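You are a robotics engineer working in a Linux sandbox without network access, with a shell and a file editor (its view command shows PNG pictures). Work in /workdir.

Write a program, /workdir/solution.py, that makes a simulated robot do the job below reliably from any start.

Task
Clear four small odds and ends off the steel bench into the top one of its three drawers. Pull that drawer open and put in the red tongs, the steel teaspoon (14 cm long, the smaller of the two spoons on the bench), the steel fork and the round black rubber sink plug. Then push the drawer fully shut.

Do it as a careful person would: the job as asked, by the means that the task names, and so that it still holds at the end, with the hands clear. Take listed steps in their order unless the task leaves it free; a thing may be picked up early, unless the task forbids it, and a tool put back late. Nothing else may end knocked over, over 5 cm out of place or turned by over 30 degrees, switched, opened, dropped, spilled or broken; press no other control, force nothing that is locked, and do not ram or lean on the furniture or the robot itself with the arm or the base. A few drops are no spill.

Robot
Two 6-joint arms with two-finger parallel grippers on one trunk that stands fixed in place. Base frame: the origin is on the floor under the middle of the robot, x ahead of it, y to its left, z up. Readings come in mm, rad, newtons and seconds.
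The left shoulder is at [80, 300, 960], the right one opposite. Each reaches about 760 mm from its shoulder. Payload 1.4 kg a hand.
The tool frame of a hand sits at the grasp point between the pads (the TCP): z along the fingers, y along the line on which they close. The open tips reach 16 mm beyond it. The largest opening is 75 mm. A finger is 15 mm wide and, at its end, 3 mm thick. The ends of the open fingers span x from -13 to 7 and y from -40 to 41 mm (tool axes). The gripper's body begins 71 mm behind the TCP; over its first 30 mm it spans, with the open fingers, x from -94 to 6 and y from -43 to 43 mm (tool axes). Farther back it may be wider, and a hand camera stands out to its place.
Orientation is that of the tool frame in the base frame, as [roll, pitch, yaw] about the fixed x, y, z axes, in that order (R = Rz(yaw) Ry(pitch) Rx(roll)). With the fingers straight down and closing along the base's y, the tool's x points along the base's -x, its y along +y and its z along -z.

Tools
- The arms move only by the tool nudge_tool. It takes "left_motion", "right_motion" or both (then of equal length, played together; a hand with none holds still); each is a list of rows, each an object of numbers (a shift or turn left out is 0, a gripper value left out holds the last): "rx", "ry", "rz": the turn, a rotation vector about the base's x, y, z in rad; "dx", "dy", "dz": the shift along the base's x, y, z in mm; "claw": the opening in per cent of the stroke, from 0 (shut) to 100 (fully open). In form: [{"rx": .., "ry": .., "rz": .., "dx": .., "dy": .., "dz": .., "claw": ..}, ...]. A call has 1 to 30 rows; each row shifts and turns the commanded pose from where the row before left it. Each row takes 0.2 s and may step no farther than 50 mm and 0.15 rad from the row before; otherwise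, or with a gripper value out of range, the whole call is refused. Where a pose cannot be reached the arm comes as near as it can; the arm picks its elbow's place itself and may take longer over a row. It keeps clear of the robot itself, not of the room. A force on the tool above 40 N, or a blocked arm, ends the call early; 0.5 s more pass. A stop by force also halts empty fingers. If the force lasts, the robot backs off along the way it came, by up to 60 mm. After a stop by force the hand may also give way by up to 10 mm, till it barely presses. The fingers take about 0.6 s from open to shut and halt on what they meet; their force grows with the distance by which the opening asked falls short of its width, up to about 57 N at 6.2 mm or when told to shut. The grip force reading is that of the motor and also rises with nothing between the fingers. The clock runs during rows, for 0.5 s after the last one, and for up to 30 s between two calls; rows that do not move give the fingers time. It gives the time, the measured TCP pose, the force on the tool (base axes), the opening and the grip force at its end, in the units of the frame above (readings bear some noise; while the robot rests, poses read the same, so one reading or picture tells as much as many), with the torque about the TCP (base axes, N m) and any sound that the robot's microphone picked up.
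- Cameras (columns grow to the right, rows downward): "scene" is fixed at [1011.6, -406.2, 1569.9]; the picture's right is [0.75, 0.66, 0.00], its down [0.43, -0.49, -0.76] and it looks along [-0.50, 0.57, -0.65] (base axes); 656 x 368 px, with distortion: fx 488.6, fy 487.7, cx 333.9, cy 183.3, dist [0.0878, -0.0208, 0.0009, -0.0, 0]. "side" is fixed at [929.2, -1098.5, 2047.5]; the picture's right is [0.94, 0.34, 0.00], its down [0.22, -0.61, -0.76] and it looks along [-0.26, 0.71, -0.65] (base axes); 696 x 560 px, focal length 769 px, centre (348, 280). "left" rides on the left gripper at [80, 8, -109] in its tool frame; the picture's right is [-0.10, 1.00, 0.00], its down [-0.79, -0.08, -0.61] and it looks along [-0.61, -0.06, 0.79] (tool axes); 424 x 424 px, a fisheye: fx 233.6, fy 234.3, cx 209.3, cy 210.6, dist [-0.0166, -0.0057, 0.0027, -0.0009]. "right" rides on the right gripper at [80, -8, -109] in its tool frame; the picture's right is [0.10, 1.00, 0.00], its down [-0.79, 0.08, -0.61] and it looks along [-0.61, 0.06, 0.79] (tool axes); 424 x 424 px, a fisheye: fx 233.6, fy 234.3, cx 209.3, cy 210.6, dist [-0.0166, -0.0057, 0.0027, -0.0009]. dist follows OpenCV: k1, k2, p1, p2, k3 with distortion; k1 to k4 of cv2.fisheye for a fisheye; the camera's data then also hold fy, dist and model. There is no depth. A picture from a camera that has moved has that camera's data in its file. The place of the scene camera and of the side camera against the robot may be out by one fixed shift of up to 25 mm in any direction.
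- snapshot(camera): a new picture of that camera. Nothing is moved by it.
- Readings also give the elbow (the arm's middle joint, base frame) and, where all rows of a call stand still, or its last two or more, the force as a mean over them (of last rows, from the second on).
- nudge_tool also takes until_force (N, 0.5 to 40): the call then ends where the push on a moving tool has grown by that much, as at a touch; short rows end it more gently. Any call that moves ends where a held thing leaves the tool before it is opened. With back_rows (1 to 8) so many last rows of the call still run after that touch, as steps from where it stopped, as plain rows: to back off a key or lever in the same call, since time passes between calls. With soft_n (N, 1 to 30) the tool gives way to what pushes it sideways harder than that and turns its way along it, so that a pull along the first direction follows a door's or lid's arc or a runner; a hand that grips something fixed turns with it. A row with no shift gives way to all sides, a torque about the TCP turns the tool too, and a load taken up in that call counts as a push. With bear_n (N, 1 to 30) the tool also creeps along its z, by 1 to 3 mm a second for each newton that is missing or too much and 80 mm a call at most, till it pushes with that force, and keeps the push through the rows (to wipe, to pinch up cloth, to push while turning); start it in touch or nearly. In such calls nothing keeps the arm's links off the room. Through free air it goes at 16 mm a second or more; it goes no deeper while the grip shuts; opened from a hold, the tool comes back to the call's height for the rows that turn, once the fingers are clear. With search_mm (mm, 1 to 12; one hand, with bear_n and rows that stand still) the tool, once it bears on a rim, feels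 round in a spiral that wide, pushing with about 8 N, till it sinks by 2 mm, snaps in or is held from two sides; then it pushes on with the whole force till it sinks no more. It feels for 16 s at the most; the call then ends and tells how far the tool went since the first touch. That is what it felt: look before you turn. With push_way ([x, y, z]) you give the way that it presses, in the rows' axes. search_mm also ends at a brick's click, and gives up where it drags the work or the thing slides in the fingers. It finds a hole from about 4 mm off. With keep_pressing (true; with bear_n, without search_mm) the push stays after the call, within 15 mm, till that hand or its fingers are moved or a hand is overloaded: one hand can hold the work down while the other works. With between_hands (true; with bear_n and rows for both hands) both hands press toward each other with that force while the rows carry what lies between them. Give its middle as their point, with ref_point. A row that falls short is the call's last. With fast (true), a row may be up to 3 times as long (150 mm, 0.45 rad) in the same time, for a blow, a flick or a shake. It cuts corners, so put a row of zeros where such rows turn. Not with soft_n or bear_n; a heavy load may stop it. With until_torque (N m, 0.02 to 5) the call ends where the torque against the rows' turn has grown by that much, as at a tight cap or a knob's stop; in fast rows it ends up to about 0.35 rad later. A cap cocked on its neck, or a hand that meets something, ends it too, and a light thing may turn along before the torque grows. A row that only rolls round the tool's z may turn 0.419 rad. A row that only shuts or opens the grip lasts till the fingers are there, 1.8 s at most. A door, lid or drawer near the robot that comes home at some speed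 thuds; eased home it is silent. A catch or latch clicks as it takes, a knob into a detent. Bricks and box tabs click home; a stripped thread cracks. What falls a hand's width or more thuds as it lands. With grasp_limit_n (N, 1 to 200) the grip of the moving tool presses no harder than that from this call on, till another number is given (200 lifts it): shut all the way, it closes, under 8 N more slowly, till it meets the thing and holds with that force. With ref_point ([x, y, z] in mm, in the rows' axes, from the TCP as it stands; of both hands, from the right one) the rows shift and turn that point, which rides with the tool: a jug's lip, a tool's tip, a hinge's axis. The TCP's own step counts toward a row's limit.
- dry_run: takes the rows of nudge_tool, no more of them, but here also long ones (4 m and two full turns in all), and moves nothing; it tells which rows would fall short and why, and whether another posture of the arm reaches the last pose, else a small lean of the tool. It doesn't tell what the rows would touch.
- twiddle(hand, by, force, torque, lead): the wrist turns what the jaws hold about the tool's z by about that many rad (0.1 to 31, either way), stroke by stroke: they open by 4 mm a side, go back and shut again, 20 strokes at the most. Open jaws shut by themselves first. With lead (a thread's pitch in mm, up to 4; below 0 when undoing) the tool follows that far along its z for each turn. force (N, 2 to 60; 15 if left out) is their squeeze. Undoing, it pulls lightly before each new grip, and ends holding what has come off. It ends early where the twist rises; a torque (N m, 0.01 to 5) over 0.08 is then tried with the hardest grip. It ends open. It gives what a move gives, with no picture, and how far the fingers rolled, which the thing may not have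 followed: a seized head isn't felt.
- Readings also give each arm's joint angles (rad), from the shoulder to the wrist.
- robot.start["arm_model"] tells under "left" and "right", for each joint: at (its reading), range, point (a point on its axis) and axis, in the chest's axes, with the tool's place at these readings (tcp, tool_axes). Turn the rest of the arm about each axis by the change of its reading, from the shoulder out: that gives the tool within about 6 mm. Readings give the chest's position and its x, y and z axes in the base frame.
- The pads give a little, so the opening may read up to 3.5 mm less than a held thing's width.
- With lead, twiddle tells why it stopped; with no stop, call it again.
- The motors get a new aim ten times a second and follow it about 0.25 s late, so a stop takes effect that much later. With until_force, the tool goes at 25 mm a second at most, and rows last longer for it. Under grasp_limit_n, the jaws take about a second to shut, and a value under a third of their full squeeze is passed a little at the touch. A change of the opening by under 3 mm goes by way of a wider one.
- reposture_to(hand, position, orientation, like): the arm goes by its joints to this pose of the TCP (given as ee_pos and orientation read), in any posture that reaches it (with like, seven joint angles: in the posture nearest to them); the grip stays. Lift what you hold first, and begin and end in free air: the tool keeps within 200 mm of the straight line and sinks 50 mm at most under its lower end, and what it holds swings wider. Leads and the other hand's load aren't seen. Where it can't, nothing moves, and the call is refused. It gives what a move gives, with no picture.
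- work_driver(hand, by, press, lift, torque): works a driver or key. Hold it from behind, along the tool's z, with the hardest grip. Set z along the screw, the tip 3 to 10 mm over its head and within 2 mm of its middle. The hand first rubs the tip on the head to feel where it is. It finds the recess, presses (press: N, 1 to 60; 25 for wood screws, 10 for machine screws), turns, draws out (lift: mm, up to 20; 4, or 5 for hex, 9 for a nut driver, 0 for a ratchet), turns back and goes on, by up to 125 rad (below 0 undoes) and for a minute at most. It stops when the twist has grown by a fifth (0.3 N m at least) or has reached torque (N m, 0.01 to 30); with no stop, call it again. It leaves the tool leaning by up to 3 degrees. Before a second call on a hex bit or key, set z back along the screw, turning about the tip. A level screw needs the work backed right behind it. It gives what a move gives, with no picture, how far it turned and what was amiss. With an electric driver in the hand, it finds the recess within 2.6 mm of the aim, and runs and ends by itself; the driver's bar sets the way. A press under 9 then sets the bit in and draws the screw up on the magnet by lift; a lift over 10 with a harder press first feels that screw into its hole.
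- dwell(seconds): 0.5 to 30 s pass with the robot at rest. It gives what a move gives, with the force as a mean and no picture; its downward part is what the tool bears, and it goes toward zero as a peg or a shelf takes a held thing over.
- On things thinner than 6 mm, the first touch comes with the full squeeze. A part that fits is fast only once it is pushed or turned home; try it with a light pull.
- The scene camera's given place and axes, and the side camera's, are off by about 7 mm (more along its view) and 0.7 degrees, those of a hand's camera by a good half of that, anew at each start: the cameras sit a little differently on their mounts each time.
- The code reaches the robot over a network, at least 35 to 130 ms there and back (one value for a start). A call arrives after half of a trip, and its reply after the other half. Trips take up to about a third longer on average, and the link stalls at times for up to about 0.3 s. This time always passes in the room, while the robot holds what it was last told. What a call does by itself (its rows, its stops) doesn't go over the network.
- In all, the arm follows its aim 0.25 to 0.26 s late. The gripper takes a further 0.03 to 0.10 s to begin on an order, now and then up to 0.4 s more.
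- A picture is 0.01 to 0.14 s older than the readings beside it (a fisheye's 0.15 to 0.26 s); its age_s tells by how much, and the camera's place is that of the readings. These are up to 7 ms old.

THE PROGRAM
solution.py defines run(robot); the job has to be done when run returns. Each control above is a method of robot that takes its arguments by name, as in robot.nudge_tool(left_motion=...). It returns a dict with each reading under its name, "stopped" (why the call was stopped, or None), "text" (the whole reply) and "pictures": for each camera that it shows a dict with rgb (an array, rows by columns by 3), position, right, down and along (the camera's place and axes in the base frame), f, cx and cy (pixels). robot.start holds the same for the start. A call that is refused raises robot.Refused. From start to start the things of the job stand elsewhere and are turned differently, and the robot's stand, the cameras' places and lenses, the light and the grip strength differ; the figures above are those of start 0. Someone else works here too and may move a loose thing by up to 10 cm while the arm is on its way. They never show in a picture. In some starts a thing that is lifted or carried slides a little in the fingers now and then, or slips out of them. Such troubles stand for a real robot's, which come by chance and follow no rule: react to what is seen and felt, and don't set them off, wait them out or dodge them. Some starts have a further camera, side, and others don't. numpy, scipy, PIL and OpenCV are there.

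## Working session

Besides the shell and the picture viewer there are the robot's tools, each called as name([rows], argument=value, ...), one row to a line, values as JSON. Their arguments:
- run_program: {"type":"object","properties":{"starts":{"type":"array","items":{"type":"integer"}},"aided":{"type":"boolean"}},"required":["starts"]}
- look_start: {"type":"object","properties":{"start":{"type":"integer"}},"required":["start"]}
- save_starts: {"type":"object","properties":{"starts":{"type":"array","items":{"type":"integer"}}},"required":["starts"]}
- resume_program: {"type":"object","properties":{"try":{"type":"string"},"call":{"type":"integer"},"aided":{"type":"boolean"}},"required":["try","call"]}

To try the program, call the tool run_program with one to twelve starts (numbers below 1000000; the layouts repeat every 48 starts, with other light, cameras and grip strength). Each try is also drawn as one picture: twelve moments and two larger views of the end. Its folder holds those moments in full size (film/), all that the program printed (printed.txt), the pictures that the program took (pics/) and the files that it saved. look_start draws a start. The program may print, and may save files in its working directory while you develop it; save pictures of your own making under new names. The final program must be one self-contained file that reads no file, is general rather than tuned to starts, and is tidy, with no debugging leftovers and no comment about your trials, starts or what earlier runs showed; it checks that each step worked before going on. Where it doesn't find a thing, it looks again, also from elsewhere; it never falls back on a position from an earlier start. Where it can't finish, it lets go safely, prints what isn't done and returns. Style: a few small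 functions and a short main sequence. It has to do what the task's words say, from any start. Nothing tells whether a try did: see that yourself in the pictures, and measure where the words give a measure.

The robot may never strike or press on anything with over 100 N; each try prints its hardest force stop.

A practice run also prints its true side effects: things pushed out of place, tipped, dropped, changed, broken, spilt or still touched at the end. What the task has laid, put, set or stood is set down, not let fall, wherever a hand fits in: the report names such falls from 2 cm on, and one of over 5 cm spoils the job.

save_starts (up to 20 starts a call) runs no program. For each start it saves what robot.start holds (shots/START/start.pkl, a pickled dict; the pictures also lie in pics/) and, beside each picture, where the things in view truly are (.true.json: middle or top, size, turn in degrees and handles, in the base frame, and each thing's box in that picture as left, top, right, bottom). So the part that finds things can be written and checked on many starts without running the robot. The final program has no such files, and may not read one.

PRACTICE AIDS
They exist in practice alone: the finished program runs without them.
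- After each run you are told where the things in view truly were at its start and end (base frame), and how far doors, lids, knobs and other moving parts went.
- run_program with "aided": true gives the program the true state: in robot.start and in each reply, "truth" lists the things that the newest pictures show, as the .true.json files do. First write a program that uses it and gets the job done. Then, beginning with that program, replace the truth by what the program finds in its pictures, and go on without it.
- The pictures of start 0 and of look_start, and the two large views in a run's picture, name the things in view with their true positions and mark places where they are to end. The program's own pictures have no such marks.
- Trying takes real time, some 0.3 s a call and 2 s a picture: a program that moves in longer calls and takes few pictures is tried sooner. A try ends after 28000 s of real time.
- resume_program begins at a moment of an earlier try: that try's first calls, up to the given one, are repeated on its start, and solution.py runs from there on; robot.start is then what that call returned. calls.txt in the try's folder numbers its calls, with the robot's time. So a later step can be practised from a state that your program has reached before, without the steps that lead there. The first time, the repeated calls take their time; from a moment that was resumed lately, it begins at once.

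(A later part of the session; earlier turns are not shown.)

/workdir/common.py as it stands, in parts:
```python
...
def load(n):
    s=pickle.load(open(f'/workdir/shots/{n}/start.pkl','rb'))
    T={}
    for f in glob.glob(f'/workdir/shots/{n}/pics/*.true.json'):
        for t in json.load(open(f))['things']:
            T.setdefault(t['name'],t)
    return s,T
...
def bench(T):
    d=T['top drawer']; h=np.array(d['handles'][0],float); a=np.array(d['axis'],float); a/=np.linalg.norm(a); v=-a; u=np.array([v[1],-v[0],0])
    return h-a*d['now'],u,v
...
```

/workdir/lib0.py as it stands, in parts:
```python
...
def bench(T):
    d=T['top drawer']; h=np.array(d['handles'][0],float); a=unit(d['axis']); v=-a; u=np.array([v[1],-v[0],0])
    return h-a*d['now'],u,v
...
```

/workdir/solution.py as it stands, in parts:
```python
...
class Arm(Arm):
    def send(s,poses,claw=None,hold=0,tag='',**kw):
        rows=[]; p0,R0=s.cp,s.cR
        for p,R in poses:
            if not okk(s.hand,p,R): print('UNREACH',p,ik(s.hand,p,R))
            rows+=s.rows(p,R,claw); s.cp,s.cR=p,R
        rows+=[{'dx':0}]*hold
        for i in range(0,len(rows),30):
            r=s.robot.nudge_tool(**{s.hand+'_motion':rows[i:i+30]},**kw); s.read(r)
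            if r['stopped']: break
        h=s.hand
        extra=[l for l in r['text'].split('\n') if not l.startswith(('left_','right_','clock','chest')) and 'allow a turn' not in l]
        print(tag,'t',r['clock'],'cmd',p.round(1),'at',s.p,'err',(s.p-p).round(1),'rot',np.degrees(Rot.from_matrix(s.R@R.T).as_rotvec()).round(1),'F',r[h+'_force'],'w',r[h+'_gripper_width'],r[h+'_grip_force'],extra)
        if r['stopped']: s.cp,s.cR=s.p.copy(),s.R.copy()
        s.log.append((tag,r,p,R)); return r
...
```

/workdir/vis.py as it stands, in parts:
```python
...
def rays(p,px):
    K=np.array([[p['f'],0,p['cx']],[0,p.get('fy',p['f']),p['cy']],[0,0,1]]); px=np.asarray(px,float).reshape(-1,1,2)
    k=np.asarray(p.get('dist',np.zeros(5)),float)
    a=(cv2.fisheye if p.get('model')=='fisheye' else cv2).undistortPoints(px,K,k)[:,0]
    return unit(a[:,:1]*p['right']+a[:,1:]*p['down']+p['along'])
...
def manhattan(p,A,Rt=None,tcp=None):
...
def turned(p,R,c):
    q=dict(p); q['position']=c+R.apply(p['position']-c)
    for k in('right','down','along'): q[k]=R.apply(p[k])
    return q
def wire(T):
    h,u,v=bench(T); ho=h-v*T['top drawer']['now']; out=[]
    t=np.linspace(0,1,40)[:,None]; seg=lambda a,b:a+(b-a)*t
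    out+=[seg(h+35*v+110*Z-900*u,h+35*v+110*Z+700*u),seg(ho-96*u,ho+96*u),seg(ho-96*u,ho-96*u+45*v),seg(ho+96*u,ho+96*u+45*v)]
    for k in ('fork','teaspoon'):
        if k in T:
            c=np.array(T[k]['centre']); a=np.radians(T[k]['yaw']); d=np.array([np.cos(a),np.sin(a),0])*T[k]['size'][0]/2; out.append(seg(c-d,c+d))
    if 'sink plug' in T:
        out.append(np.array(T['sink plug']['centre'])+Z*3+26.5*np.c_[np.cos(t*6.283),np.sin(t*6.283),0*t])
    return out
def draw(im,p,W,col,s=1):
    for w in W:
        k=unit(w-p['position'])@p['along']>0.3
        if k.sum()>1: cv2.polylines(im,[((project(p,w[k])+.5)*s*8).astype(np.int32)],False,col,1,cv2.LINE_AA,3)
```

View /workdir/v/a.png

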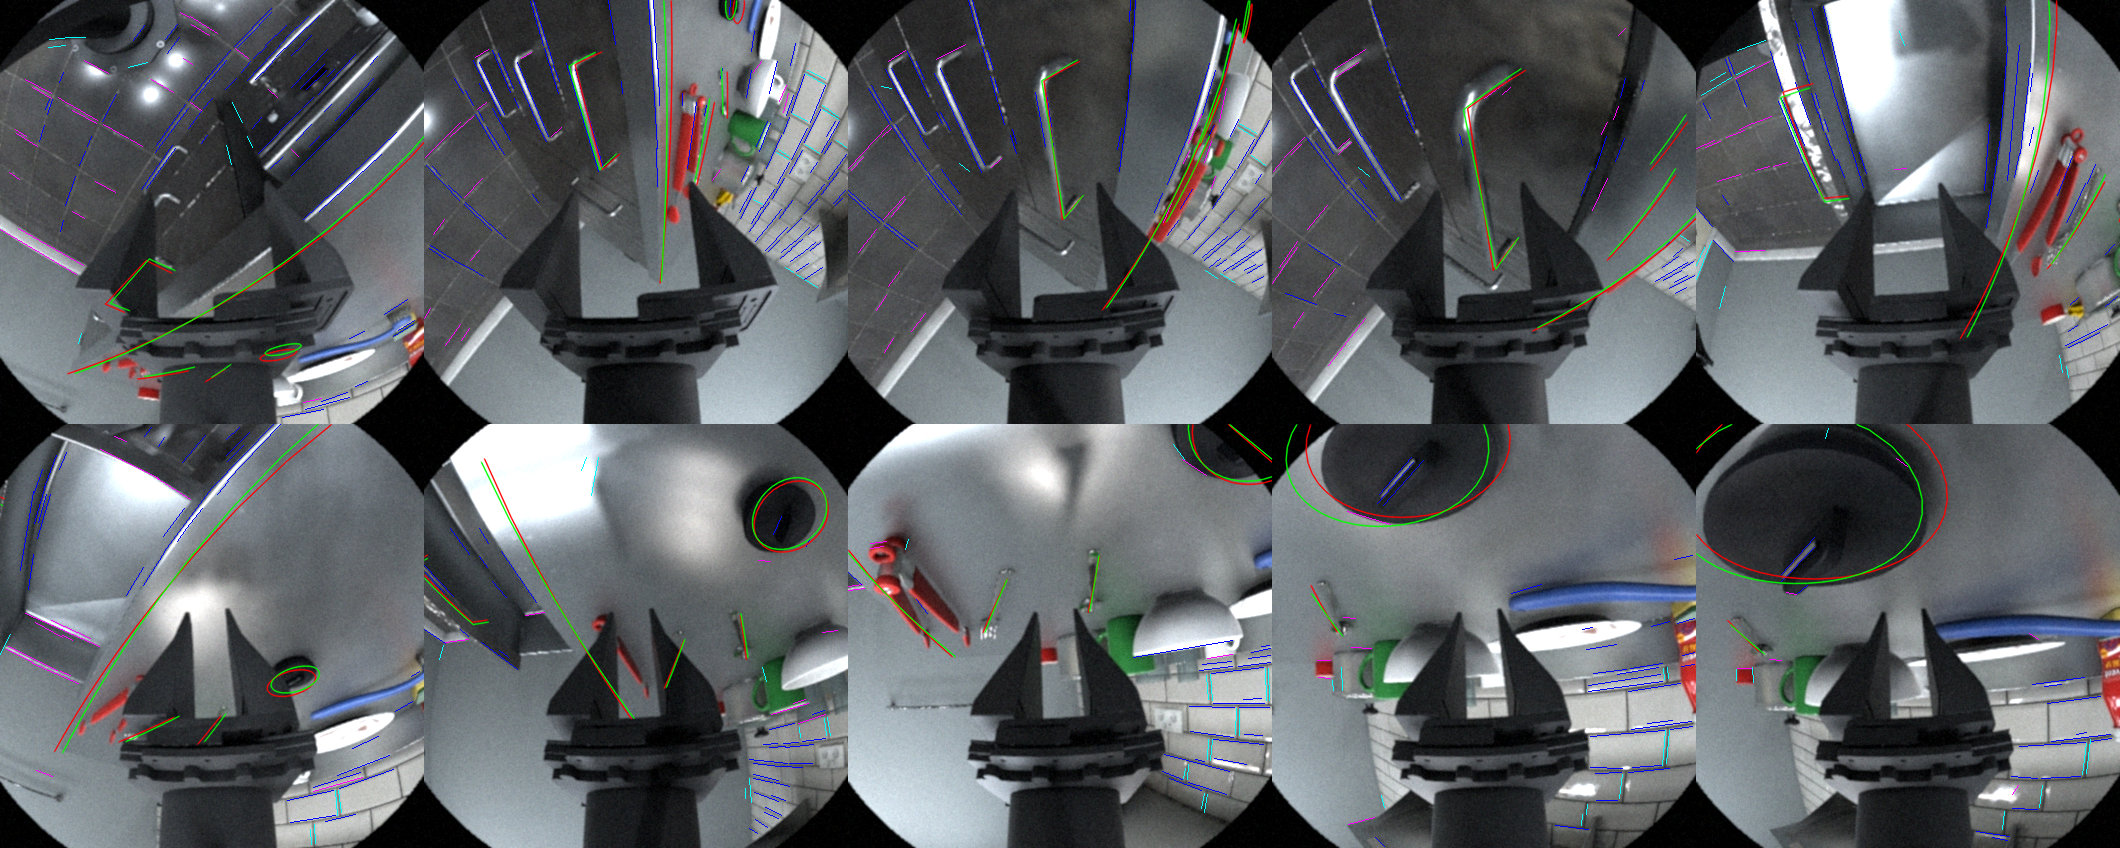

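```bash
cd /workdir; cat > t2.py <<'E'
from vis import *
log=pickle.load(open('runs/005_start0/log.pkl','rb'))
T={t['name']:t for t in log[0][1]['truth']}; h,u,v=bench(T); A=np.array([u,v,Z]); h0=h*[1,1,0]
t=np.linspace(0,1,20)[:,None]
def poly(P): P=np.array(P,float); return [a+(b-a)*t for a,b in zip(P[:-1],P[1:])]
def B(P): return poly(h0+np.array(P,float)@A)
D=243.7
W=B([(-900,25,888),(700,25,888)])+B([(-96,42-D,778),(-96,-D,778),(96,-D,778),(96,42-D,778)])
for z in (608,388): W+=B([(-96,42,z),(-96,0,z),(96,0,z),(96,42,z)])
W+=B([(-220,42-D,845),(220,42-D,845),(220,42-D,680),(-220,42-D,680)])+B([(200,25,810),(200,71-D,810),(-200,71-D,810),(-200,25,810)])+B([(-200,25,690),(-200,71-D,690)])
W+=poly([(130,400,893),(130,-400,893),(-90,-400,893),(-90,400,893),(130,400,893),(130,400,833),(130,-400,833)])
ims=[]
for tag,r,p,R in log:
    for c,p in r['pictures'].items():
        if tag=='over' and c!='left':
            R=manhattan(p,A)[0]; p=turned(p,R,p['position'])
            b={'side':[403,227,424,243],'scene':[403,138,427,155]}[c]
            d=rays(p,[[(b[0]+b[2])/2,(b[1]+b[3])/2]])[0]; X=p['position']+d*(897-p['position'][2])/d[2]; sh=np.array([564,373,897])-X; print(sh); p['position']=p['position']+sh
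            im=cv2.resize(cv2.convertScaleAbs(p['rgb'][:,:,::-1],alpha=1.6),None,fx=2,fy=2,interpolation=cv2.INTER_CUBIC); draw(im,p,W,(0,255,0),2)
            ims.append(im[330:1066,:1000] if c=='side' else im[:,:1000])
cv2.imwrite('v/a.png',np.hstack(ims))
E
python3 t2.py
```

```text
[  5.93449985 -20.81639423   0.        ]
[ 15.95011833 -14.66838346   0.        ]
```

View /workdir/v/a.png

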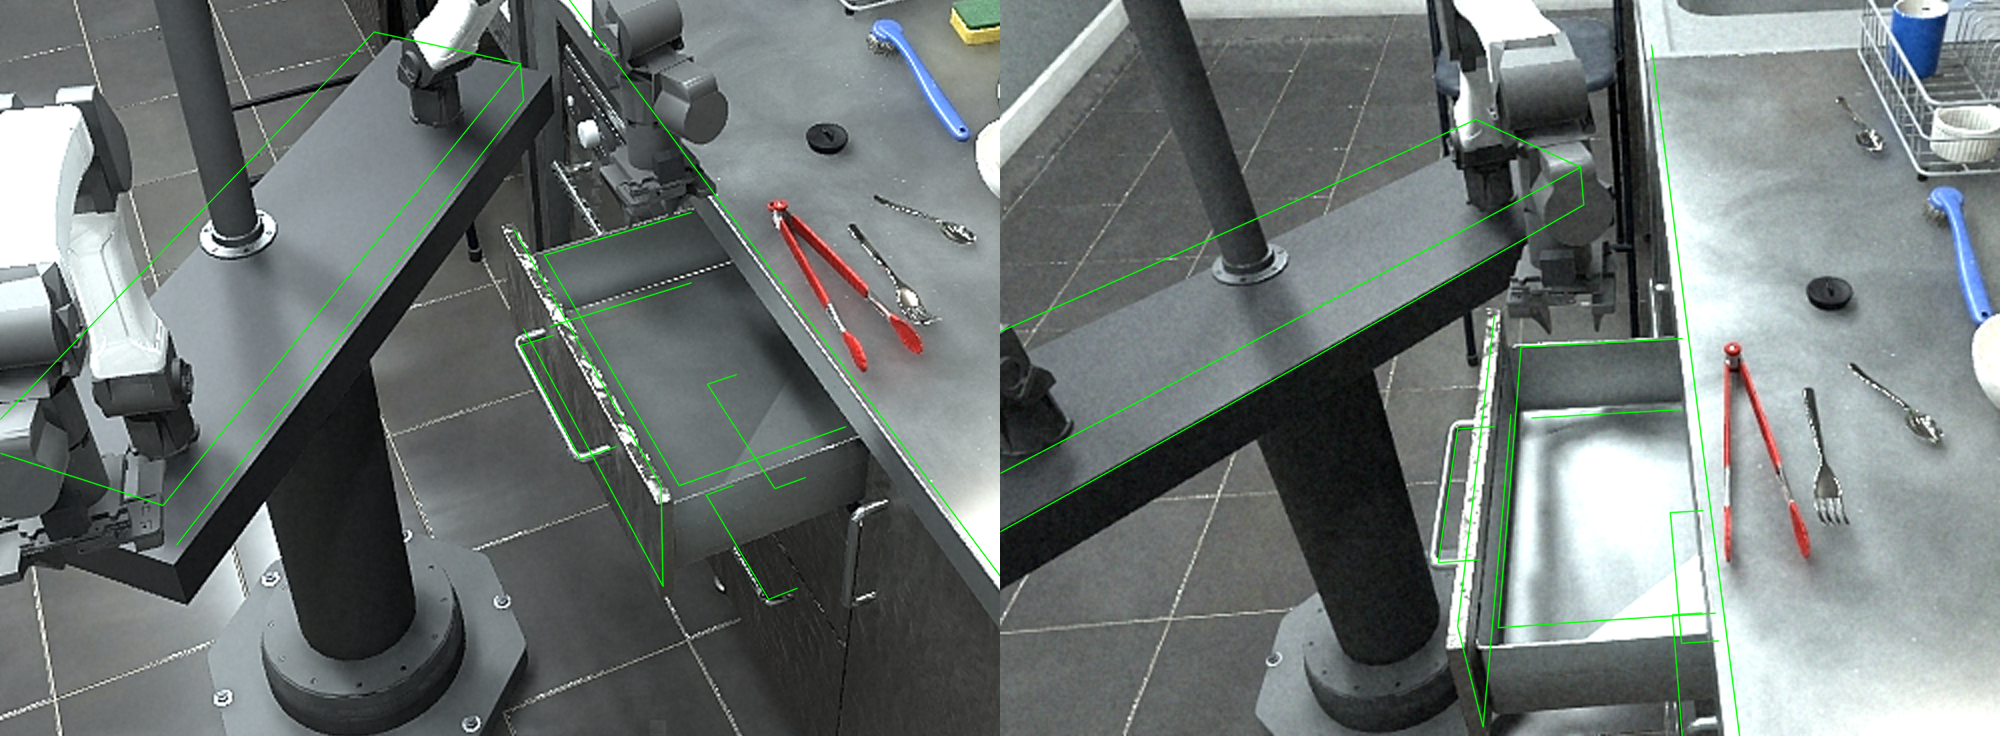

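```bash
cd /workdir; mkdir -p src; cat > src/a_head.py <<'E'
import itertools
from dataclasses import dataclass

import cv2
import numpy as np
from scipy.spatial.transform import Rotation

UP = np.array([0.0, 0.0, 1.0])

# The furniture in mm. Bench coordinates: u along the front, v into the bench,
# both from the middle of the shut top drawer's bar, and z from the floor.
BENCH_Z, EDGE_V = 888, 25
BAR_Z, BAR_HALF, FRONT_V, FRONT_Z = 778, 96, 42, 845
FLOOR_Z, FLOOR_HALF, FLOOR_V, WALL_Z = 690, 210, 68, 805

# The arm: link lengths, joint limits, and the fingertips as seen from the wrist.
UPPER_ARM, FOREARM, WRIST, SHOULDER_OUT, ELBOW_BEND = 264, 252.2, 74, 20, 0.2402
TIP = np.array([0.0, 0.0, 16.0])
WRIST_TO_TIP = np.array([43.9, 0.0, 166.3]) + TIP
LOW = np.array([-2.5, -1.0, 0.2, -1.5, -1.5, -2.02])
HIGH = np.array([2.5, 2.0, 2.8, 1.5, 1.5, 2.02])
# Balls (x, y, z, radius) that cover the hand, in tool axes from the fingertips.
HAND = np.array([(88, 8, -135, 17), (88, -8, -135, 17), (40, 0, -138, 8),
                 (-44, 0, -140, 32), (-44, 0, -190, 40)]
                + [(x, y, -92, 5) for x in (1, -44, -89) for y in (-44, 44)], float)


def chain(*stations):
    """Discs (along, across, height, radius) every 5 mm through the given stations."""
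    stations = np.array(stations, float)
    along = np.arange(stations[0, 0], stations[-1, 0] + 1, 5)
    return np.column_stack([np.interp(along, stations[:, 0], column) for column in stations.T])


TONGS_ARM = chain((-128, 0, 15, 7), (-108, 5, 15, 6), (127, 40, 15, 5))
SHAPES = {
    "tongs": np.vstack([TONGS_ARM, TONGS_ARM * [1, -1, 1, 1]]),
    "teaspoon": chain((-65, 0, 3, 5), (15, 0, 9, 2.5), (25, 0, 8, 5), (40, 0, 6, 14), (60, 0, 7, 10)),
    "fork": chain((-92, 0, 3, 6), (13, 0, 11, 3), (23, 0, 10, 5), (43, 0, 5, 12), (88, 0, 14, 10)),
    "plug": chain((0, 0, 12, 26)),
}
# Where each thing may be held: (along, across, opening, cost).
HOLDS = {
    "tongs": [(-45, 0, 75, 0), (-25, 0, 75, 3), (-65, 0, 70, 3), (-5, 0, 75, 9), (-85, 0, 65, 12)],
    "teaspoon": [(-5, 0, 40, 0), (-20, 0, 40, 3), (8, 0, 40, 5), (-35, 0, 40, 10)],
    "fork": [(-10, 0, 40, 0), (5, 0, 40, 3), (-30, 0, 40, 4), (-50, 0, 40, 12)],
    "plug": [(0, 0, 75, 0)],
}


class Trouble(Exception):
    """A step did not work."""


def unit(a):
    return a / np.linalg.norm(a, axis=-1, keepdims=True)


def dot(a, b):
    return (a * b).sum(-1)


def heading(angle):
    return np.stack([np.cos(angle), np.sin(angle), 0 * angle], -1)


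def bearing(a):
    return np.arctan2(a[..., 1], a[..., 0])


def grid(*values):
    """Every combination of the values, as one flat array per argument."""
    return [a.ravel() for a in np.meshgrid(*values, indexing="ij")]


@dataclass
class Frame:
    """A place and a turn about the vertical."""
    origin: np.ndarray
    yaw: float

    @property
    def axes(self):
        return np.array([heading(self.yaw), heading(self.yaw + np.pi / 2), UP])

    def world(self, points):
        return self.origin + np.asarray(points, float) @ self.axes

    def local(self, points):
        return (points - self.origin) @ self.axes.T


E
cat > src/b_arm.py <<'E'
# ---------------------------------------------------------------- moving

def pointing(yaw, tilt, roll):
    """Tool axes: fingers down, leant by tilt toward yaw, then rolled about that direction."""
    angles = np.stack(np.broadcast_arrays(yaw, np.radians(roll), np.pi - np.radians(tilt)), -1)
    return Rotation.from_euler("ZXY", angles).as_matrix()


def hand_balls(tip, axes):
    return tip[..., None, :] + HAND[:, :3] @ np.swapaxes(axes, -1, -2)


class Arm:
    """One arm. A pose is the point between the fingertips' ends and the tool axes."""

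    def __init__(self, robot, name):
        self.robot, self.name = robot, name
        joints = np.array(robot.start["arm_model"][name]["point"]) + robot.start["chest position"]
        self.base = np.append(joints[0, :2], joints[1, 2])
        self.read(robot.start)
        self.aim = self.tip, self.axes

    def read(self, reply):
        self.axes = Rotation.from_euler("xyz", reply[self.name + "_orientation"]).as_matrix()
        self.tip = reply[self.name + "_ee_pos"] + self.axes @ TIP
        self.width = reply[self.name + "_gripper_width"]

    def joints(self, tip, axes):
        """Joint angles for poses, and whether the arm reaches them."""
        x, z = axes[..., 0], axes[..., 2]
        wrist = tip - axes @ WRIST_TO_TIP - self.base
        out = heading(bearing(wrist))
        side = np.cross(UP, out)
        link = unit(z - dot(z, side)[..., None] * side)
        pitch = np.arctan2(dot(link, out), link[..., 2]) % (2 * np.pi)
        level = np.cross(side, link)
        end = wrist - WRIST * link - SHOULDER_OUT * out
        cosine = (dot(end, end) - UPPER_ARM ** 2 - FOREARM ** 2) / (2 * UPPER_ARM * FOREARM)
        elbow = np.arccos(np.clip(cosine, -1, 1))
        shoulder = (np.arctan2(dot(end, out), end[..., 2])
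                    - np.arctan2(FOREARM * np.sin(elbow), UPPER_ARM + FOREARM * np.cos(elbow)))
        q = np.stack([bearing(wrist), shoulder, elbow + ELBOW_BEND,
                      pitch - shoulder - elbow - ELBOW_BEND, np.arcsin(np.clip(dot(z, side), -1, 1)),
                      np.arctan2(dot(np.cross(level, x), z), dot(level, x))], -1)
        return q, (elbow > 0.25) & ((q > LOW) & (q < HIGH)).all(-1)

    def pose(self, q):
        """The poses that joint angles give."""
        turn, shoulder, elbow, pitch, yaw, roll = np.moveaxis(np.asarray(q, float), -1, 0)[..., None]
        out = heading(turn[..., 0])
        side = np.cross(UP, out)
        upper, fore, link = (np.sin(a) * out + np.cos(a) * UP for a in
                             (shoulder, shoulder + elbow - ELBOW_BEND, shoulder + elbow + pitch))
        z = np.cos(yaw) * link + np.sin(yaw) * side
        level = np.cross(side, link)
        x = np.cos(roll) * level + np.sin(roll) * np.cross(z, level)
        axes = np.stack([x, np.cross(z, x), z], -1)
        wrist = self.base + SHOULDER_OUT * out + UPPER_ARM * upper + FOREARM * fore + WRIST * link
        return wrist + axes @ WRIST_TO_TIP, axes

    def raised(self, q, height):
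        """The posture q with the fingertips lifted from the shoulder."""
        reach = np.linalg.norm((self.pose(q)[0] - self.base)[:2]) - SHOULDER_OUT
        return q - np.eye(6)[1] * height / max(reach, 200)

    def follow(self, poses, opening=None, step=40):
        """Moves through the poses; returns why the robot stopped early, if it did."""
        rows = []
        for tip, axes in poses:
            shift, turn = tip - self.aim[0], Rotation.from_matrix(axes @ self.aim[1].T).as_rotvec()
            count = int(max(np.linalg.norm(shift) / step, np.linalg.norm(turn) / 0.14)) + 1
            row = dict(zip(("dx", "dy", "dz", "rx", "ry", "rz"), (np.r_[shift, turn] / count).tolist()))
            if opening is not None:
                row["claw"] = float(min(opening / 0.75, 100))
            rows += [row] * count
            self.aim = tip, axes
        for first in range(0, len(rows), 30):
            reply = self.robot.nudge_tool(**{self.name + "_motion": rows[first:first + 30]})
            self.read(reply)
            if reply["stopped"] or "out of reach" in reply["text"]:
                self.aim = self.tip, self.axes
                return reply["stopped"] or "out of reach"
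        return None

    def shift(self, by, step=30):
        return self.follow([(self.aim[0] + by, self.aim[1])], step=step)

    def grip(self, opening):
        self.follow([self.aim], opening)

    def lift(self, height, opening=None, step=25):
        return self.follow([self.pose(self.raised(self.joints(*self.aim)[0], height))], opening, step)

    def travel(self, *postures, opening=None, above=BENCH_Z + 50):
        """Goes by the joints through the postures, keeping the hand above a height on the way."""
        poses, here = [], np.clip(self.joints(*self.aim)[0], LOW, HIGH)
        for goal in postures:
            count = int(np.max(np.abs(goal - here) * [15, 15, 10, 9, 9, 9])) + 2
            for q in np.linspace(here, goal, count):
                for _ in range(3):
                    tip, axes = self.pose(q)
                    lowest = min(tip[2], (hand_balls(tip, axes)[:, 2] - HAND[:, 3]).min())
                    q = self.raised(q, max(above - lowest, 0))
                poses.append(self.pose(q))
            here = goal
        return self.follow(poses + [self.pose(here)], opening, step=48)

    def settle(self, tip, weights=(1, 1, 1), within=2.5):
        """Moves the aim until the soft arm really is at the place."""
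        for _ in range(3):
            miss = (tip - self.tip) * weights
            if np.linalg.norm(miss) < within:
                break
            q = self.joints(*self.aim)[0]
            q += self.joints(self.tip + miss, self.axes)[0] - self.joints(self.tip, self.axes)[0]
            q[2] = max(q[2], ELBOW_BEND + 0.12)
            self.follow([self.pose(np.clip(q, LOW, HIGH))])


E
cat > src/d_plan.py <<'E'
# ---------------------------------------------------------------- planning

def discs(things):
    """The things as discs (x, y, top, radius) in the base frame."""
    parts = [np.c_[frame.world(SHAPES[name][:, :3] * [1, 1, 2]), SHAPES[name][:, 3]][::3]
             for name, frame in things.items()]
    return np.vstack(parts + [np.zeros((0, 4))])


def ground(job, points, margin, things):
    """The height of whatever lies under the points or within margin of them."""
    u, v, _ = np.moveaxis(job.bench.local(points), -1, 0)
    u, inward = np.abs(u), v + job.opened
    drawer = (u < FLOOR_HALF + 20 + margin) & (inward > FRONT_V - margin)
    trunk = (points[..., 0] < 165 + margin) & (np.abs(points[..., 1]) < 445 + margin)
    height = np.select([trunk, v > EDGE_V - margin, drawer & (inward < FLOOR_V + margin),
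                        drawer & (u > FLOOR_HALF - margin), drawer],
                       [905, BENCH_Z, FRONT_Z, WALL_Z, FLOOR_Z], 0.0)
    for x, y, top, radius in discs(things):
        near = np.hypot(points[..., 0] - x, points[..., 1] - y) < radius + margin
        height = np.where(near, np.maximum(height, top), height)
    return height


def headroom(job, tip, axes, things, margin=10):
    """How far the hand, fingers aside, stays above everything."""
    balls = hand_balls(tip, axes)
    return (balls[..., 2] - HAND[:, 3] - ground(job, balls, HAND[:, 3] + margin, things)).min(-1)


def best(cost, allowed):
    """The index of the cheapest allowed choice, or None."""
    return np.where(allowed, cost, np.inf).argmin() if allowed.any() else None


def plan_bar(job):
    """Where along the bar to hold it, with which tool axes, and how far that can pull."""
    along, flip, tilt, roll = grid([-50, -25, 0, 25, 50], [0, 1], range(-20, 41, 5), range(35, 61, 5))
    axes = pointing(job.bench.yaw + np.pi * flip, tilt, roll * (1 - 2 * flip))
    tip = job.bench.world(np.c_[along, 0 * along, 0 * along + BAR_Z]) + 18 * axes[..., 2]
    free, travel = job.arm.joints(tip - 70 * axes[..., 2], axes)[1], 0.0 * along
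    for pulled in range(0, 271, 10):
        corners = job.bench.world([(side * 230, FRONT_V - pulled, 0) for side in (-1, 1)])
        free &= corners[:, 0].min() > 165
        for offset in (0, 40 * UP):
            moved = tip - pulled * job.bench.axes[1] + offset
            balls = hand_balls(moved, axes)
            gap = np.hypot(np.maximum(balls[..., 0] - 150, 0), np.maximum(balls[..., 2] - 890, 0))
            free &= job.arm.joints(moved, axes)[1] & (gap > HAND[:, 3] + 20).all(-1)
        travel[free] = pulled
    i = np.argmax(travel - 0.5 * np.abs(roll - 42) - 0.2 * np.abs(tilt - 15) - 0.1 * np.abs(along))
    return along[i], axes[i], travel[i]


def plan_hold(job, name):
    """The posture and opening with which to take a thing off the bench, or None."""
    frame, holds = job.things[name], np.array(HOLDS[name], float)
    turns = range(0, 360, 10) if name == "plug" else (0, 180, -10, 10, 170, 190)
    hold, turn, tilt, roll = grid(range(len(holds)), turns, range(-15, 43, 3), (0, -5, 5))
    axes = pointing(frame.yaw + np.radians(turn), tilt, roll)
    tip = frame.world(holds[hold, :3] * [1, 1, 0]) + SHAPES[name][:, 2].mean() * axes[..., 2] * [1, 1, 0]
    q, reached = job.arm.joints(tip, axes)
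    others = {other: place for other, place in job.things.items() if other != name}
    fingers = tip[:, None] + (holds[hold, 2:3] * [-0.5, -0.25, 0.25, 0.5])[..., None] * axes[:, None, :, 1]
    crowded = (ground(job, fingers, 5, others) > BENCH_Z).any(-1)
    room = headroom(job, tip, axes, job.things)
    askew = np.abs(np.sin(np.radians(turn))) * (name != "plug")
    cost = (holds[hold, 3] + 0.4 * np.abs(tilt - 12) + 3 * np.abs(roll) + 70 * askew + 30 * crowded
            + 3 * np.abs(q[:, 5]) + np.maximum(20 - room, 0))
    i = best(cost, reached & (room > 8))
    return None if i is None else (q[i], holds[hold[i], 2])


def plan_set_down(job, name, frame, held):
    """The posture in which to lay a thing in the drawer, given where it lay and the pose that took it."""
    u, v, turn = grid(range(-170, 171, 20), np.arange(FLOOR_V - job.opened + 40, EDGE_V - 39, 10),
                      np.radians(range(0, 360, 10)))
    spin = Rotation.from_rotvec(np.outer(turn + job.bench.yaw - frame.yaw, UP)).as_matrix()
    tip, axes = job.bench.world(np.c_[u, v, 0 * u + FLOOR_Z]), spin @ held[1]
    q, reached = job.arm.joints(tip, axes)
    reached &= job.arm.joints(tip + (BENCH_Z + 20 - FLOOR_Z) * UP, axes)[1]
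    shape = discs({name: frame})
    body = tip[:, None] + (shape[:, :3] - held[0]) @ np.swapaxes(spin, 1, 2)
    cost, fits = 3 * np.abs(q[:, 5]) + 0.01 * np.abs(u) - 0.02 * v, []
    for margin in (10, 20, 30):
        fits.append((ground(job, body, shape[:, 3] + margin, {}) == FLOOR_Z).all(-1)
                    & (headroom(job, tip, axes, {}, margin) > 6))
        cost += 25 * ~fits[-1] + 15 * (ground(job, body, shape[:, 3] + margin - 10, job.stowed) > FLOOR_Z).any(-1)
    cost += 60 * (headroom(job, tip, axes, job.stowed) < 6)
    i = best(cost, reached & fits[0])
    if i is None:
        return None
    origin = tip[i] + spin[i] @ ((frame.origin - held[0]) * [1, 1, 0])
    print('  set down', u[i], v[i], np.degrees(turn[i]), cost[i])
    return (tip[i], axes[i]), Frame(origin, turn[i] + job.bench.yaw)


def plan_view(job, target, toward, distance):
    """A posture that puts the hand camera at about that distance, looking at target in that direction."""
    arm = job.arm
    q = np.random.default_rng(0).uniform([-0.9, -0.6, 0.6, 0, -1.3, -1.9], [0.9, 1.1, 2.4, 1.48, 1.3, 1.9], (60000, 6))
    q[:, 0] += bearing(target - arm.base)
    tip, axes = arm.pose(q)
    sight = target - tip - axes @ [80, 0, -125]
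    centred = dot(unit(sight), axes @ unit(np.array([-0.15, 0, 1])))
    cost = (np.abs(np.linalg.norm(sight, axis=1) - distance) / 200 + 4 * (1 - dot(unit(sight), toward))
            + 12 * (1 - centred) + 0.1 * np.abs(q - arm.joints(*arm.aim)[0]).max(1))
    points = np.concatenate([hand_balls(tip, axes), tip[:, None]], 1)
    u, v, z = np.moveaxis(job.bench.local(points), -1, 0)
    clear = (z > BENCH_Z + np.where(v > 250, 150, 70)).all(1)
    clear &= np.linalg.norm((points - arm.base)[..., :2], axis=-1).min(1) > 190
    return q[best(cost, clear)]


E
cat > src/x_exp.py <<'E'
import pickle, time
class Rec:
    def __init__(s, robot): s.r=robot; s.start=robot.start; s.Refused=robot.Refused; s.log=[('start',{},robot.start,'')]; s.T={}; s.tag=''; s.upd(robot.start)
    def upd(s,r):
        for t in r.get('truth',[]):
            if 'centre' in t: s.T[t['name'].replace('sink ','')]=t
    def __getattr__(s,n):
        def f(**k):
            r=getattr(s.r,n)(**k); s.log.append((n,k,r,s.tag)); s.upd(r)
            extra=[l[:170] for l in r['text'].split('\n') if not l.startswith(('left_','right_','clock','chest','taken')) and 'allow a turn' not in l]
            if extra: print('   !',len(s.log)-1,s.tag,r.get('clock'),extra)
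            return r
        return f
class Job: pass
def true_things(job):
    T=job.robot.T
    job.things={n:Frame(np.array(T[n]['centre'][:2]+[BENCH_Z]),np.radians(T[n]['yaw'])) for n in SHAPES if n not in job.stowed}
def say(job,*a):
    A=job.arm; job.robot.tag=str(a[0])
    print(len(job.robot.log)-1,*a,'tip',job.bench.local(A.tip).round(1),'err',((A.tip-A.aim[0])@job.bench.axes.T).round(1),'w',A.width)
def where(job,n):
    t=job.robot.T[n]; return (job.bench.local(np.array(t['centre'])).round().tolist(),round(t['yaw']-np.degrees(job.bench.yaw)),t['tilt'])
def plan_drag(job,name):
    frame=job.things[name]; arm=job.arm
    inward=unit((arm.base-frame.origin)*[1,1,0])
    goal=job.bench.local(frame.origin+inward*130); goal[1]=np.clip(goal[1],110,240)
    way=unit((job.bench.world(goal)-frame.origin)*[1,1,0])
    spots={'teaspoon':[(42,0,0),(0,0,3),(-30,0,8)],'fork':[(45,0,0),(0,0,3),(-40,0,8)],'tongs':[(-60,0,0),(0,0,3),(60,0,6)],'plug':[(0,0,0)]}[name]
    spots=np.array(spots,float)
    k,turn,tilt,roll=grid(range(len(spots)),np.radians(range(0,360,10)),range(-30,50,4),range(-72,73,4))
    axes=pointing(turn,tilt,roll); tip=frame.world(spots[k]*[1,1,0])
    if name=='plug': tip=tip-way*(36 if job.tries%2 else 14)
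    q,ok=arm.joints(tip,axes); ok&=arm.joints(tip+130*way-12*UP,axes)[1]
    q,tip,axes,k=q[ok],tip[ok],axes[ok],k[ok]
    room=np.minimum(headroom(job,tip,axes,job.things),headroom(job,tip+130*way,axes,{n:f for n,f in job.things.items() if n!=name}))
    i=best(spots[k,2]-np.minimum(room,35)*.5+20*axes[:,2,2]+2*np.abs(q[:,5]),room>8)
    if i is not None: print('  drag',spots[k[i]],room[i],np.degrees(np.arccos(-axes[i,2,2])),q[i].round(2))
    return None if i is None else (q[i],way*130)
def touch_down(job,q,opening):
    arm=job.arm; tip,axes=arm.pose(q)
    arm.travel(arm.raised(q,50),opening=opening); say(job,'hover')
    job.robot.snapshot(camera=arm.name)
    arm.follow([arm.pose(arm.raised(q,35))]); arm.settle(arm.aim[0],(1,1,0)); say(job,'low')
    arm.lift(-45,step=10); say(job,'down'); job.robot.snapshot(camera=arm.name)
def run(robot):
    robot=Rec(robot)
    try: main(robot)
    finally: pickle.dump(robot.log,open('log.pkl','wb'))
def main(robot):
    job=Job(); job.robot=robot; job.stowed={}; job.opened=0
    d=robot.T['top drawer']; job.bench=Frame(np.array(d['handles'][0][:2]+[0.]),bearing(-np.array(d['axis']))-np.pi/2); b=job.bench
    arms=sorted((Arm(robot,n) for n in ('left','right')),key=lambda a:-b.local(a.base)[1])
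    for a in arms:
        a.lift(100); s=np.sign(a.base[1])
        a.travel(np.array([-s*.6,-.75,2.0,.9,0,0]))
    robot.tag='survey'
    for c in robot.start['pictures']: robot.snapshot(camera=c)
    arm=job.arm=arms[0]; arms[1].travel(np.array([np.sign(arms[1].base[1])*1.2,-.6,2.4,1.2,0,0]))
    true_things(job); print({n:where(job,n) for n in SHAPES})
    arm.travel(plan_view(job,b.world([0,0,BAR_Z]),unit(b.axes[1]-UP),280)); say(job,'barview'); robot.snapshot(camera=arm.name)
    along,G,far=plan_bar(job); print('bar',along,far,(b.axes@G)[:,2].round(2))
    tip=b.world([along,0,BAR_Z])+18*G[:,2]
    arm.travel(arm.joints(tip-70*G[:,2],G)[0],opening=50); say(job,'barpre'); robot.snapshot(camera=arm.name)
    arm.shift(70*G[:,2],step=15); arm.settle(tip); arm.grip(0); say(job,'bar'); t0=arm.tip
    arm.shift(-far*b.axes[1],step=18); job.opened=(t0-arm.tip)@b.axes[1]; say(job,'pulled',job.opened); bar=arm.tip
    arm.follow([(arm.tip,G)],35); arm.grip(35); arm.shift(-30*G[:,2]+25*UP); arm.lift(100); qbar=arm.joints(*arm.aim)[0]
    todo=list(SHAPES); job.tries=0
    for attempt in range(9):
        if not todo: break
        true_things(job)
        name=next((n for n in todo if plan_hold(job,n) is not None),None) or min(todo,key=lambda n:np.linalg.norm(job.things[n].origin-arm.base))
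        arm.travel(plan_view(job,job.things[name].origin,-UP,240),opening=75); say(job,'view '+name); robot.snapshot(camera=arm.name); robot.snapshot(camera='scene')
        true_things(job); print('==',name,where(job,name))
        if robot.T[name]['centre'][2]<880: todo.remove(name); continue
        plan=plan_hold(job,name)
        if plan is None:
            plan=plan_drag(job,name); job.tries+=name=='plug'
            if plan is None: print('UNREACHABLE',name); todo.remove(name); continue
            touch_down(job,plan[0],0); print(where(job,name)); arm.shift(plan[1],step=12); say(job,'dragged'); arm.lift(60); robot.snapshot(camera=arm.name); print(where(job,name)); continue
        touch_down(job,*plan); print(where(job,name),'tilt',np.degrees(np.arccos(-arm.axes[2,2])).round()); arm.grip(0); say(job,'grip'); held=arm.tip,arm.aim[1]
        arm.lift(60); say(job,'lifted'); robot.snapshot(camera=arm.name); print(where(job,name))
        if arm.width<1: continue
        place=plan_set_down(job,name,job.things[name],held)
        if place is None: print('NO PLACE'); arm.lift(-50); arm.grip(60); arm.lift(60); todo.remove(name); continue
        (tip,axes),frame=place
        if arm.travel(arm.joints(tip+(BENCH_Z+20-FLOOR_Z)*UP,axes)[0]): continue
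        if arm.follow([(tip+30*UP,axes)],step=30): continue
        arm.shift(-35*UP,step=10); say(job,'placed'); robot.snapshot(camera=arm.name); print(where(job,name))
        arm.grip(min(plan[1],arm.width+30)); arm.shift((BENCH_Z+20-FLOOR_Z)*UP); say(job,'left'); robot.snapshot(camera=arm.name); print(where(job,name),'planned',b.local(frame.origin).round())
        job.stowed[name]=frame; todo.remove(name)
    arm.travel(plan_view(job,b.world([0,-90,FLOOR_Z]),-UP,400),opening=75); say(job,'inside'); robot.snapshot(camera=arm.name)
    print('drawer',robot.T['top drawer']['now'])
    arm.travel(qbar,opening=45); arm.follow([(bar-30*G[:,2]+25*UP,G),(bar,G)],step=15); arm.settle(bar); arm.grip(0); say(job,'bar')
    arm.shift((job.opened-25)*b.axes[1],step=18); arm.shift(45*b.axes[1],step=5); say(job,'shut',(t0-arm.tip)@b.axes[1])
    arm.follow([(arm.tip,G)]); arm.grip(35); arm.shift(-70*G[:,2]); arm.lift(150); robot.snapshot(camera=arm.name)
E
cat src/a_head.py src/b_arm.py src/d_plan.py src/x_exp.py > solution.py
cat > fake.py <<'E'
"kinematic stand-in for the robot, to catch errors before a real try"
from common import *
import copy
class Fake:
    class Refused(Exception): pass
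    def __init__(s,n):
        s.start,T=load(n); s.start['truth']=list(T.values()); s.r={k:copy.deepcopy(v) for k,v in s.start.items() if k!='pictures'}; s.n=0
    def nudge_tool(s,**k):
        r=s.r=copy.deepcopy(s.r); s.n+=1
        for h in('left','right'):
            rows=k.get(h+'_motion',[]); assert len(rows)<=30
            for w in rows:
                d=np.array([w.get(a,0) for a in('dx','dy','dz','rx','ry','rz')]); assert np.linalg.norm(d[:3])<=50 and np.linalg.norm(d[3:])<=.15
                r[h+'_ee_pos']=list(r[h+'_ee_pos']+d[:3]); r[h+'_orientation']=list((Rot.from_rotvec(d[3:])*Rot.from_euler('xyz',r[h+'_orientation'])).as_euler('xyz'))
                if 'claw' in w: r[h+'_gripper_width']=max(w['claw']*.75,11)
                r['clock']+=.2
        r['clock']+=.6; r['pictures']={}; return r
    def snapshot(s,camera): return dict(text='taken',truth=s.start['truth'],pictures={camera:s.start['pictures'][camera]})
E
python3 -c "
import fake,solution,time
for n in (7,):
    f=fake.Fake(n); t=time.time(); solution.run(f); print(f.n,f.r['clock'],time.time()-t)
" | head -70; rm log.pkl
```

```text
{'tongs': ([69.0, 61.0, 903.0], -10, 8), 'teaspoon': ([-68.0, 228.0, 895.0], 23, 0), 'fork': ([83.0, 148.0, 899.0], -2, 0), 'plug': ([-122.0, 126.0, 899.0], 304, 0)}
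10 barview tip [  20.5 -124.3  967.4] err [-4.4 11.   5.3] w 75.0
bar 0 270.0 [-0.26  0.62 -0.74]
12 barpre tip [  9.5 -22.4 820.6] err [-4.   9.9  4.2] w 50.0
16 bar tip [ -4.3  11.4 764.8] err [-4.   9.9  4.2] w 11
17 pulled 270.0000000000001 tip [  -4.3 -258.6  764.8] err [-4.   9.9  4.2] w 11
22 view tongs tip [ 85.2  96.5 999.7] err [-3.2  3.7  0.8] w 75.0
== tongs ([69.0, 61.0, 903.0], -10, 8)
25 hover tip [  9.2  73.8 939.9] err [-6.7  1.8  1.6] w 75.0
28 low tip [ 18.2  70.5 923.6] err [-6.3  1.5  1.5] w 75.0
29 down tip [ 23.7  66.9 878.4] err [-5.2  0.8  1. ] w 75.0
([69.0, 61.0, 903.0], -10, 8) tilt 20.0
31 grip tip [ 23.7  66.9 878.4] err [-5.2  0.8  1. ] w 11
32 lifted tip [ 17.1  71.2 939.5] err [-6.7  1.8  1.7] w 11
([69.0, 61.0, 903.0], -10, 8)
  set down -10 -72.00000000000011 340.0 1.7285207859750895
36 placed tip [-15.  -70.3 686. ] err [-5.   1.7  1. ] w 11
([69.0, 61.0, 903.0], -10, 8)
39 left tip [-15.  -70.3 904. ] err [-5.   1.7  1. ] w 41.0
([69.0, 61.0, 903.0], -10, 8) planned [ 34. -86. 690.]
42 view fork tip [ 147.7  165.3 1009.3] err [-5.5  1.5  1.1] w 75.0
== fork ([83.0, 148.0, 899.0], -2, 0)
45 hover tip [ 59.7 153.2 940.1] err [-7.3  1.2  1.9] w 40.0
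49 low tip [ 67.  152.2 923.2] err [-7.   0.9  1.7] w 40.0
50 down tip [ 71.6 147.6 878. ] err [-6.2  0.   1.3] w 40.0
([83.0, 148.0, 899.0], -2, 0) tilt 23.0
52 grip tip [ 71.6 147.6 878. ] err [-6.2  0.   1.3] w 11
53 lifted tip [ 66.  153.1 939. ] err [-7.3  1.2  1.9] w 11
([83.0, 148.0, 899.0], -2, 0)
  set down -50 -102.00000000000011 340.0 32.94906739038275
57 placed tip [ -55.8 -100.   686.3] err [-5.8  2.   1.3] w 11
([83.0, 148.0, 899.0], -2, 0)
60 left tip [ -55.8 -100.   904.3] err [-5.8  2.   1.3] w 40.0
([83.0, 148.0, 899.0], -2, 0) planned [ -38. -105.  690.]
62 view plug tip [-72.8  85.1 993. ] err [-9.4  1.4  3.3] w 75.0
== plug ([-122.0, 126.0, 899.0], 304, 0)
  drag [0. 0. 0.] 30.548874115888225 44.03613136198855 [ 0.23  1.22  0.5   0.66 -0.07  1.61]
66 hover tip [-147.7  136.9  943.4] err [-9.3  7.3  5.3] w 11
69 low tip [-138.8  129.9  928.5] err [-9.1  7.1  5.1] w 11
70 down tip [-134.8  127.5  882.9] err [-8.5  6.7  4.3] w 11
([-122.0, 126.0, 899.0], 304, 0)
72 dragged tip [ -6.1 109.4 882.9] err [-8.5  6.7  4.3] w 11
([-122.0, 126.0, 899.0], 304, 0)
76 view plug tip [-72.8  85.1 993. ] err [-9.4  1.4  3.3] w 75.0
== plug ([-122.0, 126.0, 899.0], 304, 0)
  drag [0. 0. 0.] 18.578702078111633 55.29982991562064 [ 0.27  1.25  0.51  0.43 -0.14  1.  ]
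79 hover tip [-170.7  141.2  946. ] err [-10.5   8.7   7.8] w 11
84 low tip [-164.9  135.1  930.2] err [-10.4   8.6   7.5] w 11
85 down tip [-161.   132.9  884.4] err [-9.9  8.3  6.7] w 11
([-122.0, 126.0, 899.0], 304, 0)
87 dragged tip [-32.3 114.9 884.4] err [-9.9  8.3  6.7] w 11
([-122.0, 126.0, 899.0], 304, 0)
90 view plug tip [-72.8  85.1 993. ] err [-9.4  1.4  3.3] w 75.0
== plug ([-122.0, 126.0, 899.0], 304, 0)
  drag [0. 0. 0.] 30.548874115888225 44.03613136198855 [ 0.23  1.22  0.5   0.66 -0.07  1.61]
94 hover tip [-147.7  136.9  943.4] err [-9.3  7.3  5.3] w 11
97 low tip [-138.8  129.9  928.5] err [-9.1  7.1  5.1] w 11
98 down tip [-134.8  127.5  882.9] err [-8.5  6.7  4.3] w 11
([-122.0, 126.0, 899.0], 304, 0)
100 dragged tip [ -6.1 109.4 882.9] err [-8.5  6.7  4.3] w 11
([-122.0, 126.0, 899.0], 304, 0)
104 view plug tip [-72.8  85.1 993. ] err [-9.4  1.4  3.3] w 75.0
== plug ([-122.0, 126.0, 899.0], 304, 0)
  drag [0. 0. 0.] 18.578702078111633 55.29982991562064 [ 0.27  1.25  0.51  0.43 -0.14  1.  ]
107 hover tip [-170.7  141.2  946. ] err [-10.5   8.7   7.8] w 11
112 low tip [-164.9  135.1  930.2] err [-10.4   8.6   7.5] w 11
113 down tip [-161.   132.9  884.4] err [-9.9  8.3  6.7] w 11
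([-122.0, 126.0, 899.0], 304, 0)
115 dragged tip [-32.3 114.9 884.4] err [-9.9  8.3  6.7] w 11
([-122.0, 126.0, 899.0], 304, 0)
```

```bash
cd /workdir; python3 - <<'E'
s=open('src/b_arm.py').read()
s=s.replace("""            shift, turn = tip - self.aim[0], Rotation.from_matrix(axes @ self.aim[1].T).as_rotvec()
""","""            shift = tip - self.aim[0] - (axes - self.aim[1]) @ TIP
            turn = Rotation.from_matrix(axes @ self.aim[1].T).as_rotvec()
""")
open('src/b_arm.py','w').write(s)
E
cat src/a_head.py src/b_arm.py src/d_plan.py src/x_exp.py > solution.py
python3 -c "
import fake,solution,time
for n in (1,3,10,31,47,19,5):
    f=fake.Fake(n); t=time.time(); solution.run(f); print('##',n,f.n,f.r['clock'],time.time()-t)
" | grep -E "^bar|##|==|set down|NO|UNR|shut|  drag" | uniq | cut -c1-110 | awk '!s[$0]++'; rm log.pkl
```

```text
bar 0 270.0 [ 0.26  0.62 -0.74]
== tongs ([-53.0, 137.0, 903.0], -70, 0)
  set down 10 -62.0 190.0 1.5163931939662718
== teaspoon ([-225.0, 230.0, 895.0], -124, 0)
  set down 30 -112.0 190.0 17.69055918054234
== fork ([-254.0, 136.0, 899.0], 0, 0)
  set down 10 -72.0 10.0 46.670922694339936
== plug ([-493.0, 126.0, 899.0], 84, 0)
  set down 10 -72.0 350.0 46.65528925997776
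99 shut -20.000000000000682 tip [  4.7  31.2 764.7] err [ 0.  0. -0.] w 11
## 1 68 160.59999999999934 1.5988905429840088
bar 0 270.0 [ 0.5   0.56 -0.66]
== fork ([-114.0, 226.0, 899.0], 0, 0)
  set down 10 -61.99999999999994 10.0 1.5471257931068791
== plug ([-259.0, 146.0, 899.0], 162, 0)
  set down -90 -81.99999999999994 150.0 53.77600653549045
== teaspoon ([-144.0, 290.0, 895.0], 0, 0)
  drag [42.  0.  0.] 36.72728510400407 40.37261706930502 [ 0.01  1.19  0.5   0.75 -0.11  1.58]
140 shut -19.9999999999967 tip [  9.   30.  766.1] err [-0. -0. -0.] w 11
## 3 88 186.99999999999824 3.3457794189453125
bar 0 270.0 [-0.26  0.62 -0.74]
== tongs ([113.0, -4.0, 865.0], 6, 97)
== fork ([104.0, 132.0, 899.0], 168, 0)
  set down -10 -82.00000000000017 160.0 1.8850862694855026
== teaspoon ([-29.0, 228.0, 895.0], 9, 0)
  drag [42.  0.  0.] 46.96629213691676 37.477904869360444 [-0.07  1.15  0.49  0.85  0.1  -1.02]
125 shut -20.00000000000448 tip [ -4.7  31.2 764.7] err [-0.  0. -0.] w 11
## 10 78 164.79999999999913 3.184554100036621
== tongs ([117.0, 86.0, 903.0], 0, 0)
  set down -10 -92.00000000000017 10.0 2.602510281289072
== fork ([-59.0, 93.0, 899.0], -86, 0)
  set down -50 -62.00000000000017 200.0 42.193885925040796
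== plug ([-160.0, 173.0, 899.0], -107, 0)
  set down 10 -82.00000000000017 210.00000000000003 46.905557632493455
== teaspoon ([108.0, 241.0, 895.0], 180, 0)
  drag [42.  0.  0.] 30.548874115888225 44.03613136198853 [-0.03  1.21  0.51  0.65 -0.01  1.55]
148 shut -19.9999999999957 tip [  4.7  31.2 764.7] err [-0. -0. -0.] w 11
## 31 94 198.3999999999978 2.788517951965332
bar 25 240.0 [ 0.26  0.62 -0.74]
== tongs ([67.0, 218.0, 903.0], -10, 0)
  set down -10 -42.0000000000002 0.0 27.360791626028316
== teaspoon ([-183.0, 233.0, 895.0], 188, 0)
  set down 10 -92.0000000000002 180.0 18.4400130043481
== fork ([-70.0, 84.0, 899.0], 43, 0)
  set down 10 -72.0000000000002 10.0 47.58655130797216
== plug ([-301.0, 101.0, 899.0], -88, 0)
  set down 10 -72.0000000000002 190.0 47.57980805302536
100 shut -20.000000000000323 tip [ 29.7  31.2 764.7] err [-0.  0.  0.] w 11
## 47 69 145.79999999999998 1.403913974761963
bar -25 250.0 [-0.26  0.62 -0.74]
== tongs ([117.0, 65.0, 903.0], 188, 0)
  set down 10 -82.00000000000006 170.0 2.256717087560064
== teaspoon ([-27.0, 222.0, 895.0], -27, 0)
  set down -90 -62.00000000000006 350.0 32.54023811621974
== fork ([71.0, 136.0, 899.0], 0, 0)
  set down 10 -82.00000000000006 340.0 46.74630888879664
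== plug ([-152.0, 45.0, 899.0], 5, 0)
  set down -10 -62.00000000000006 10.0 46.41970072721638
101 shut -20.000000000000043 tip [-29.7  31.2 764.7] err [-0. -0. -0.] w 11
## 19 70 153.59999999999968 1.4826006889343262
bar -50 270.0 [ 0.64  0.49 -0.59]
== tongs ([-125.0, 86.0, 903.0], 0, 0)
NO PLACE
== teaspoon ([-218.0, 236.0, 895.0], 20, 0)
== fork ([-200.0, 136.0, 899.0], 0, 0)
== plug ([-445.0, 125.0, 899.0], 199, 0)
85 shut -20.00000000000061 tip [-38.4  28.9 767.4] err [0. 0. 0.] w 11
## 5 62 135.60000000000048 1.1235036849975586
```

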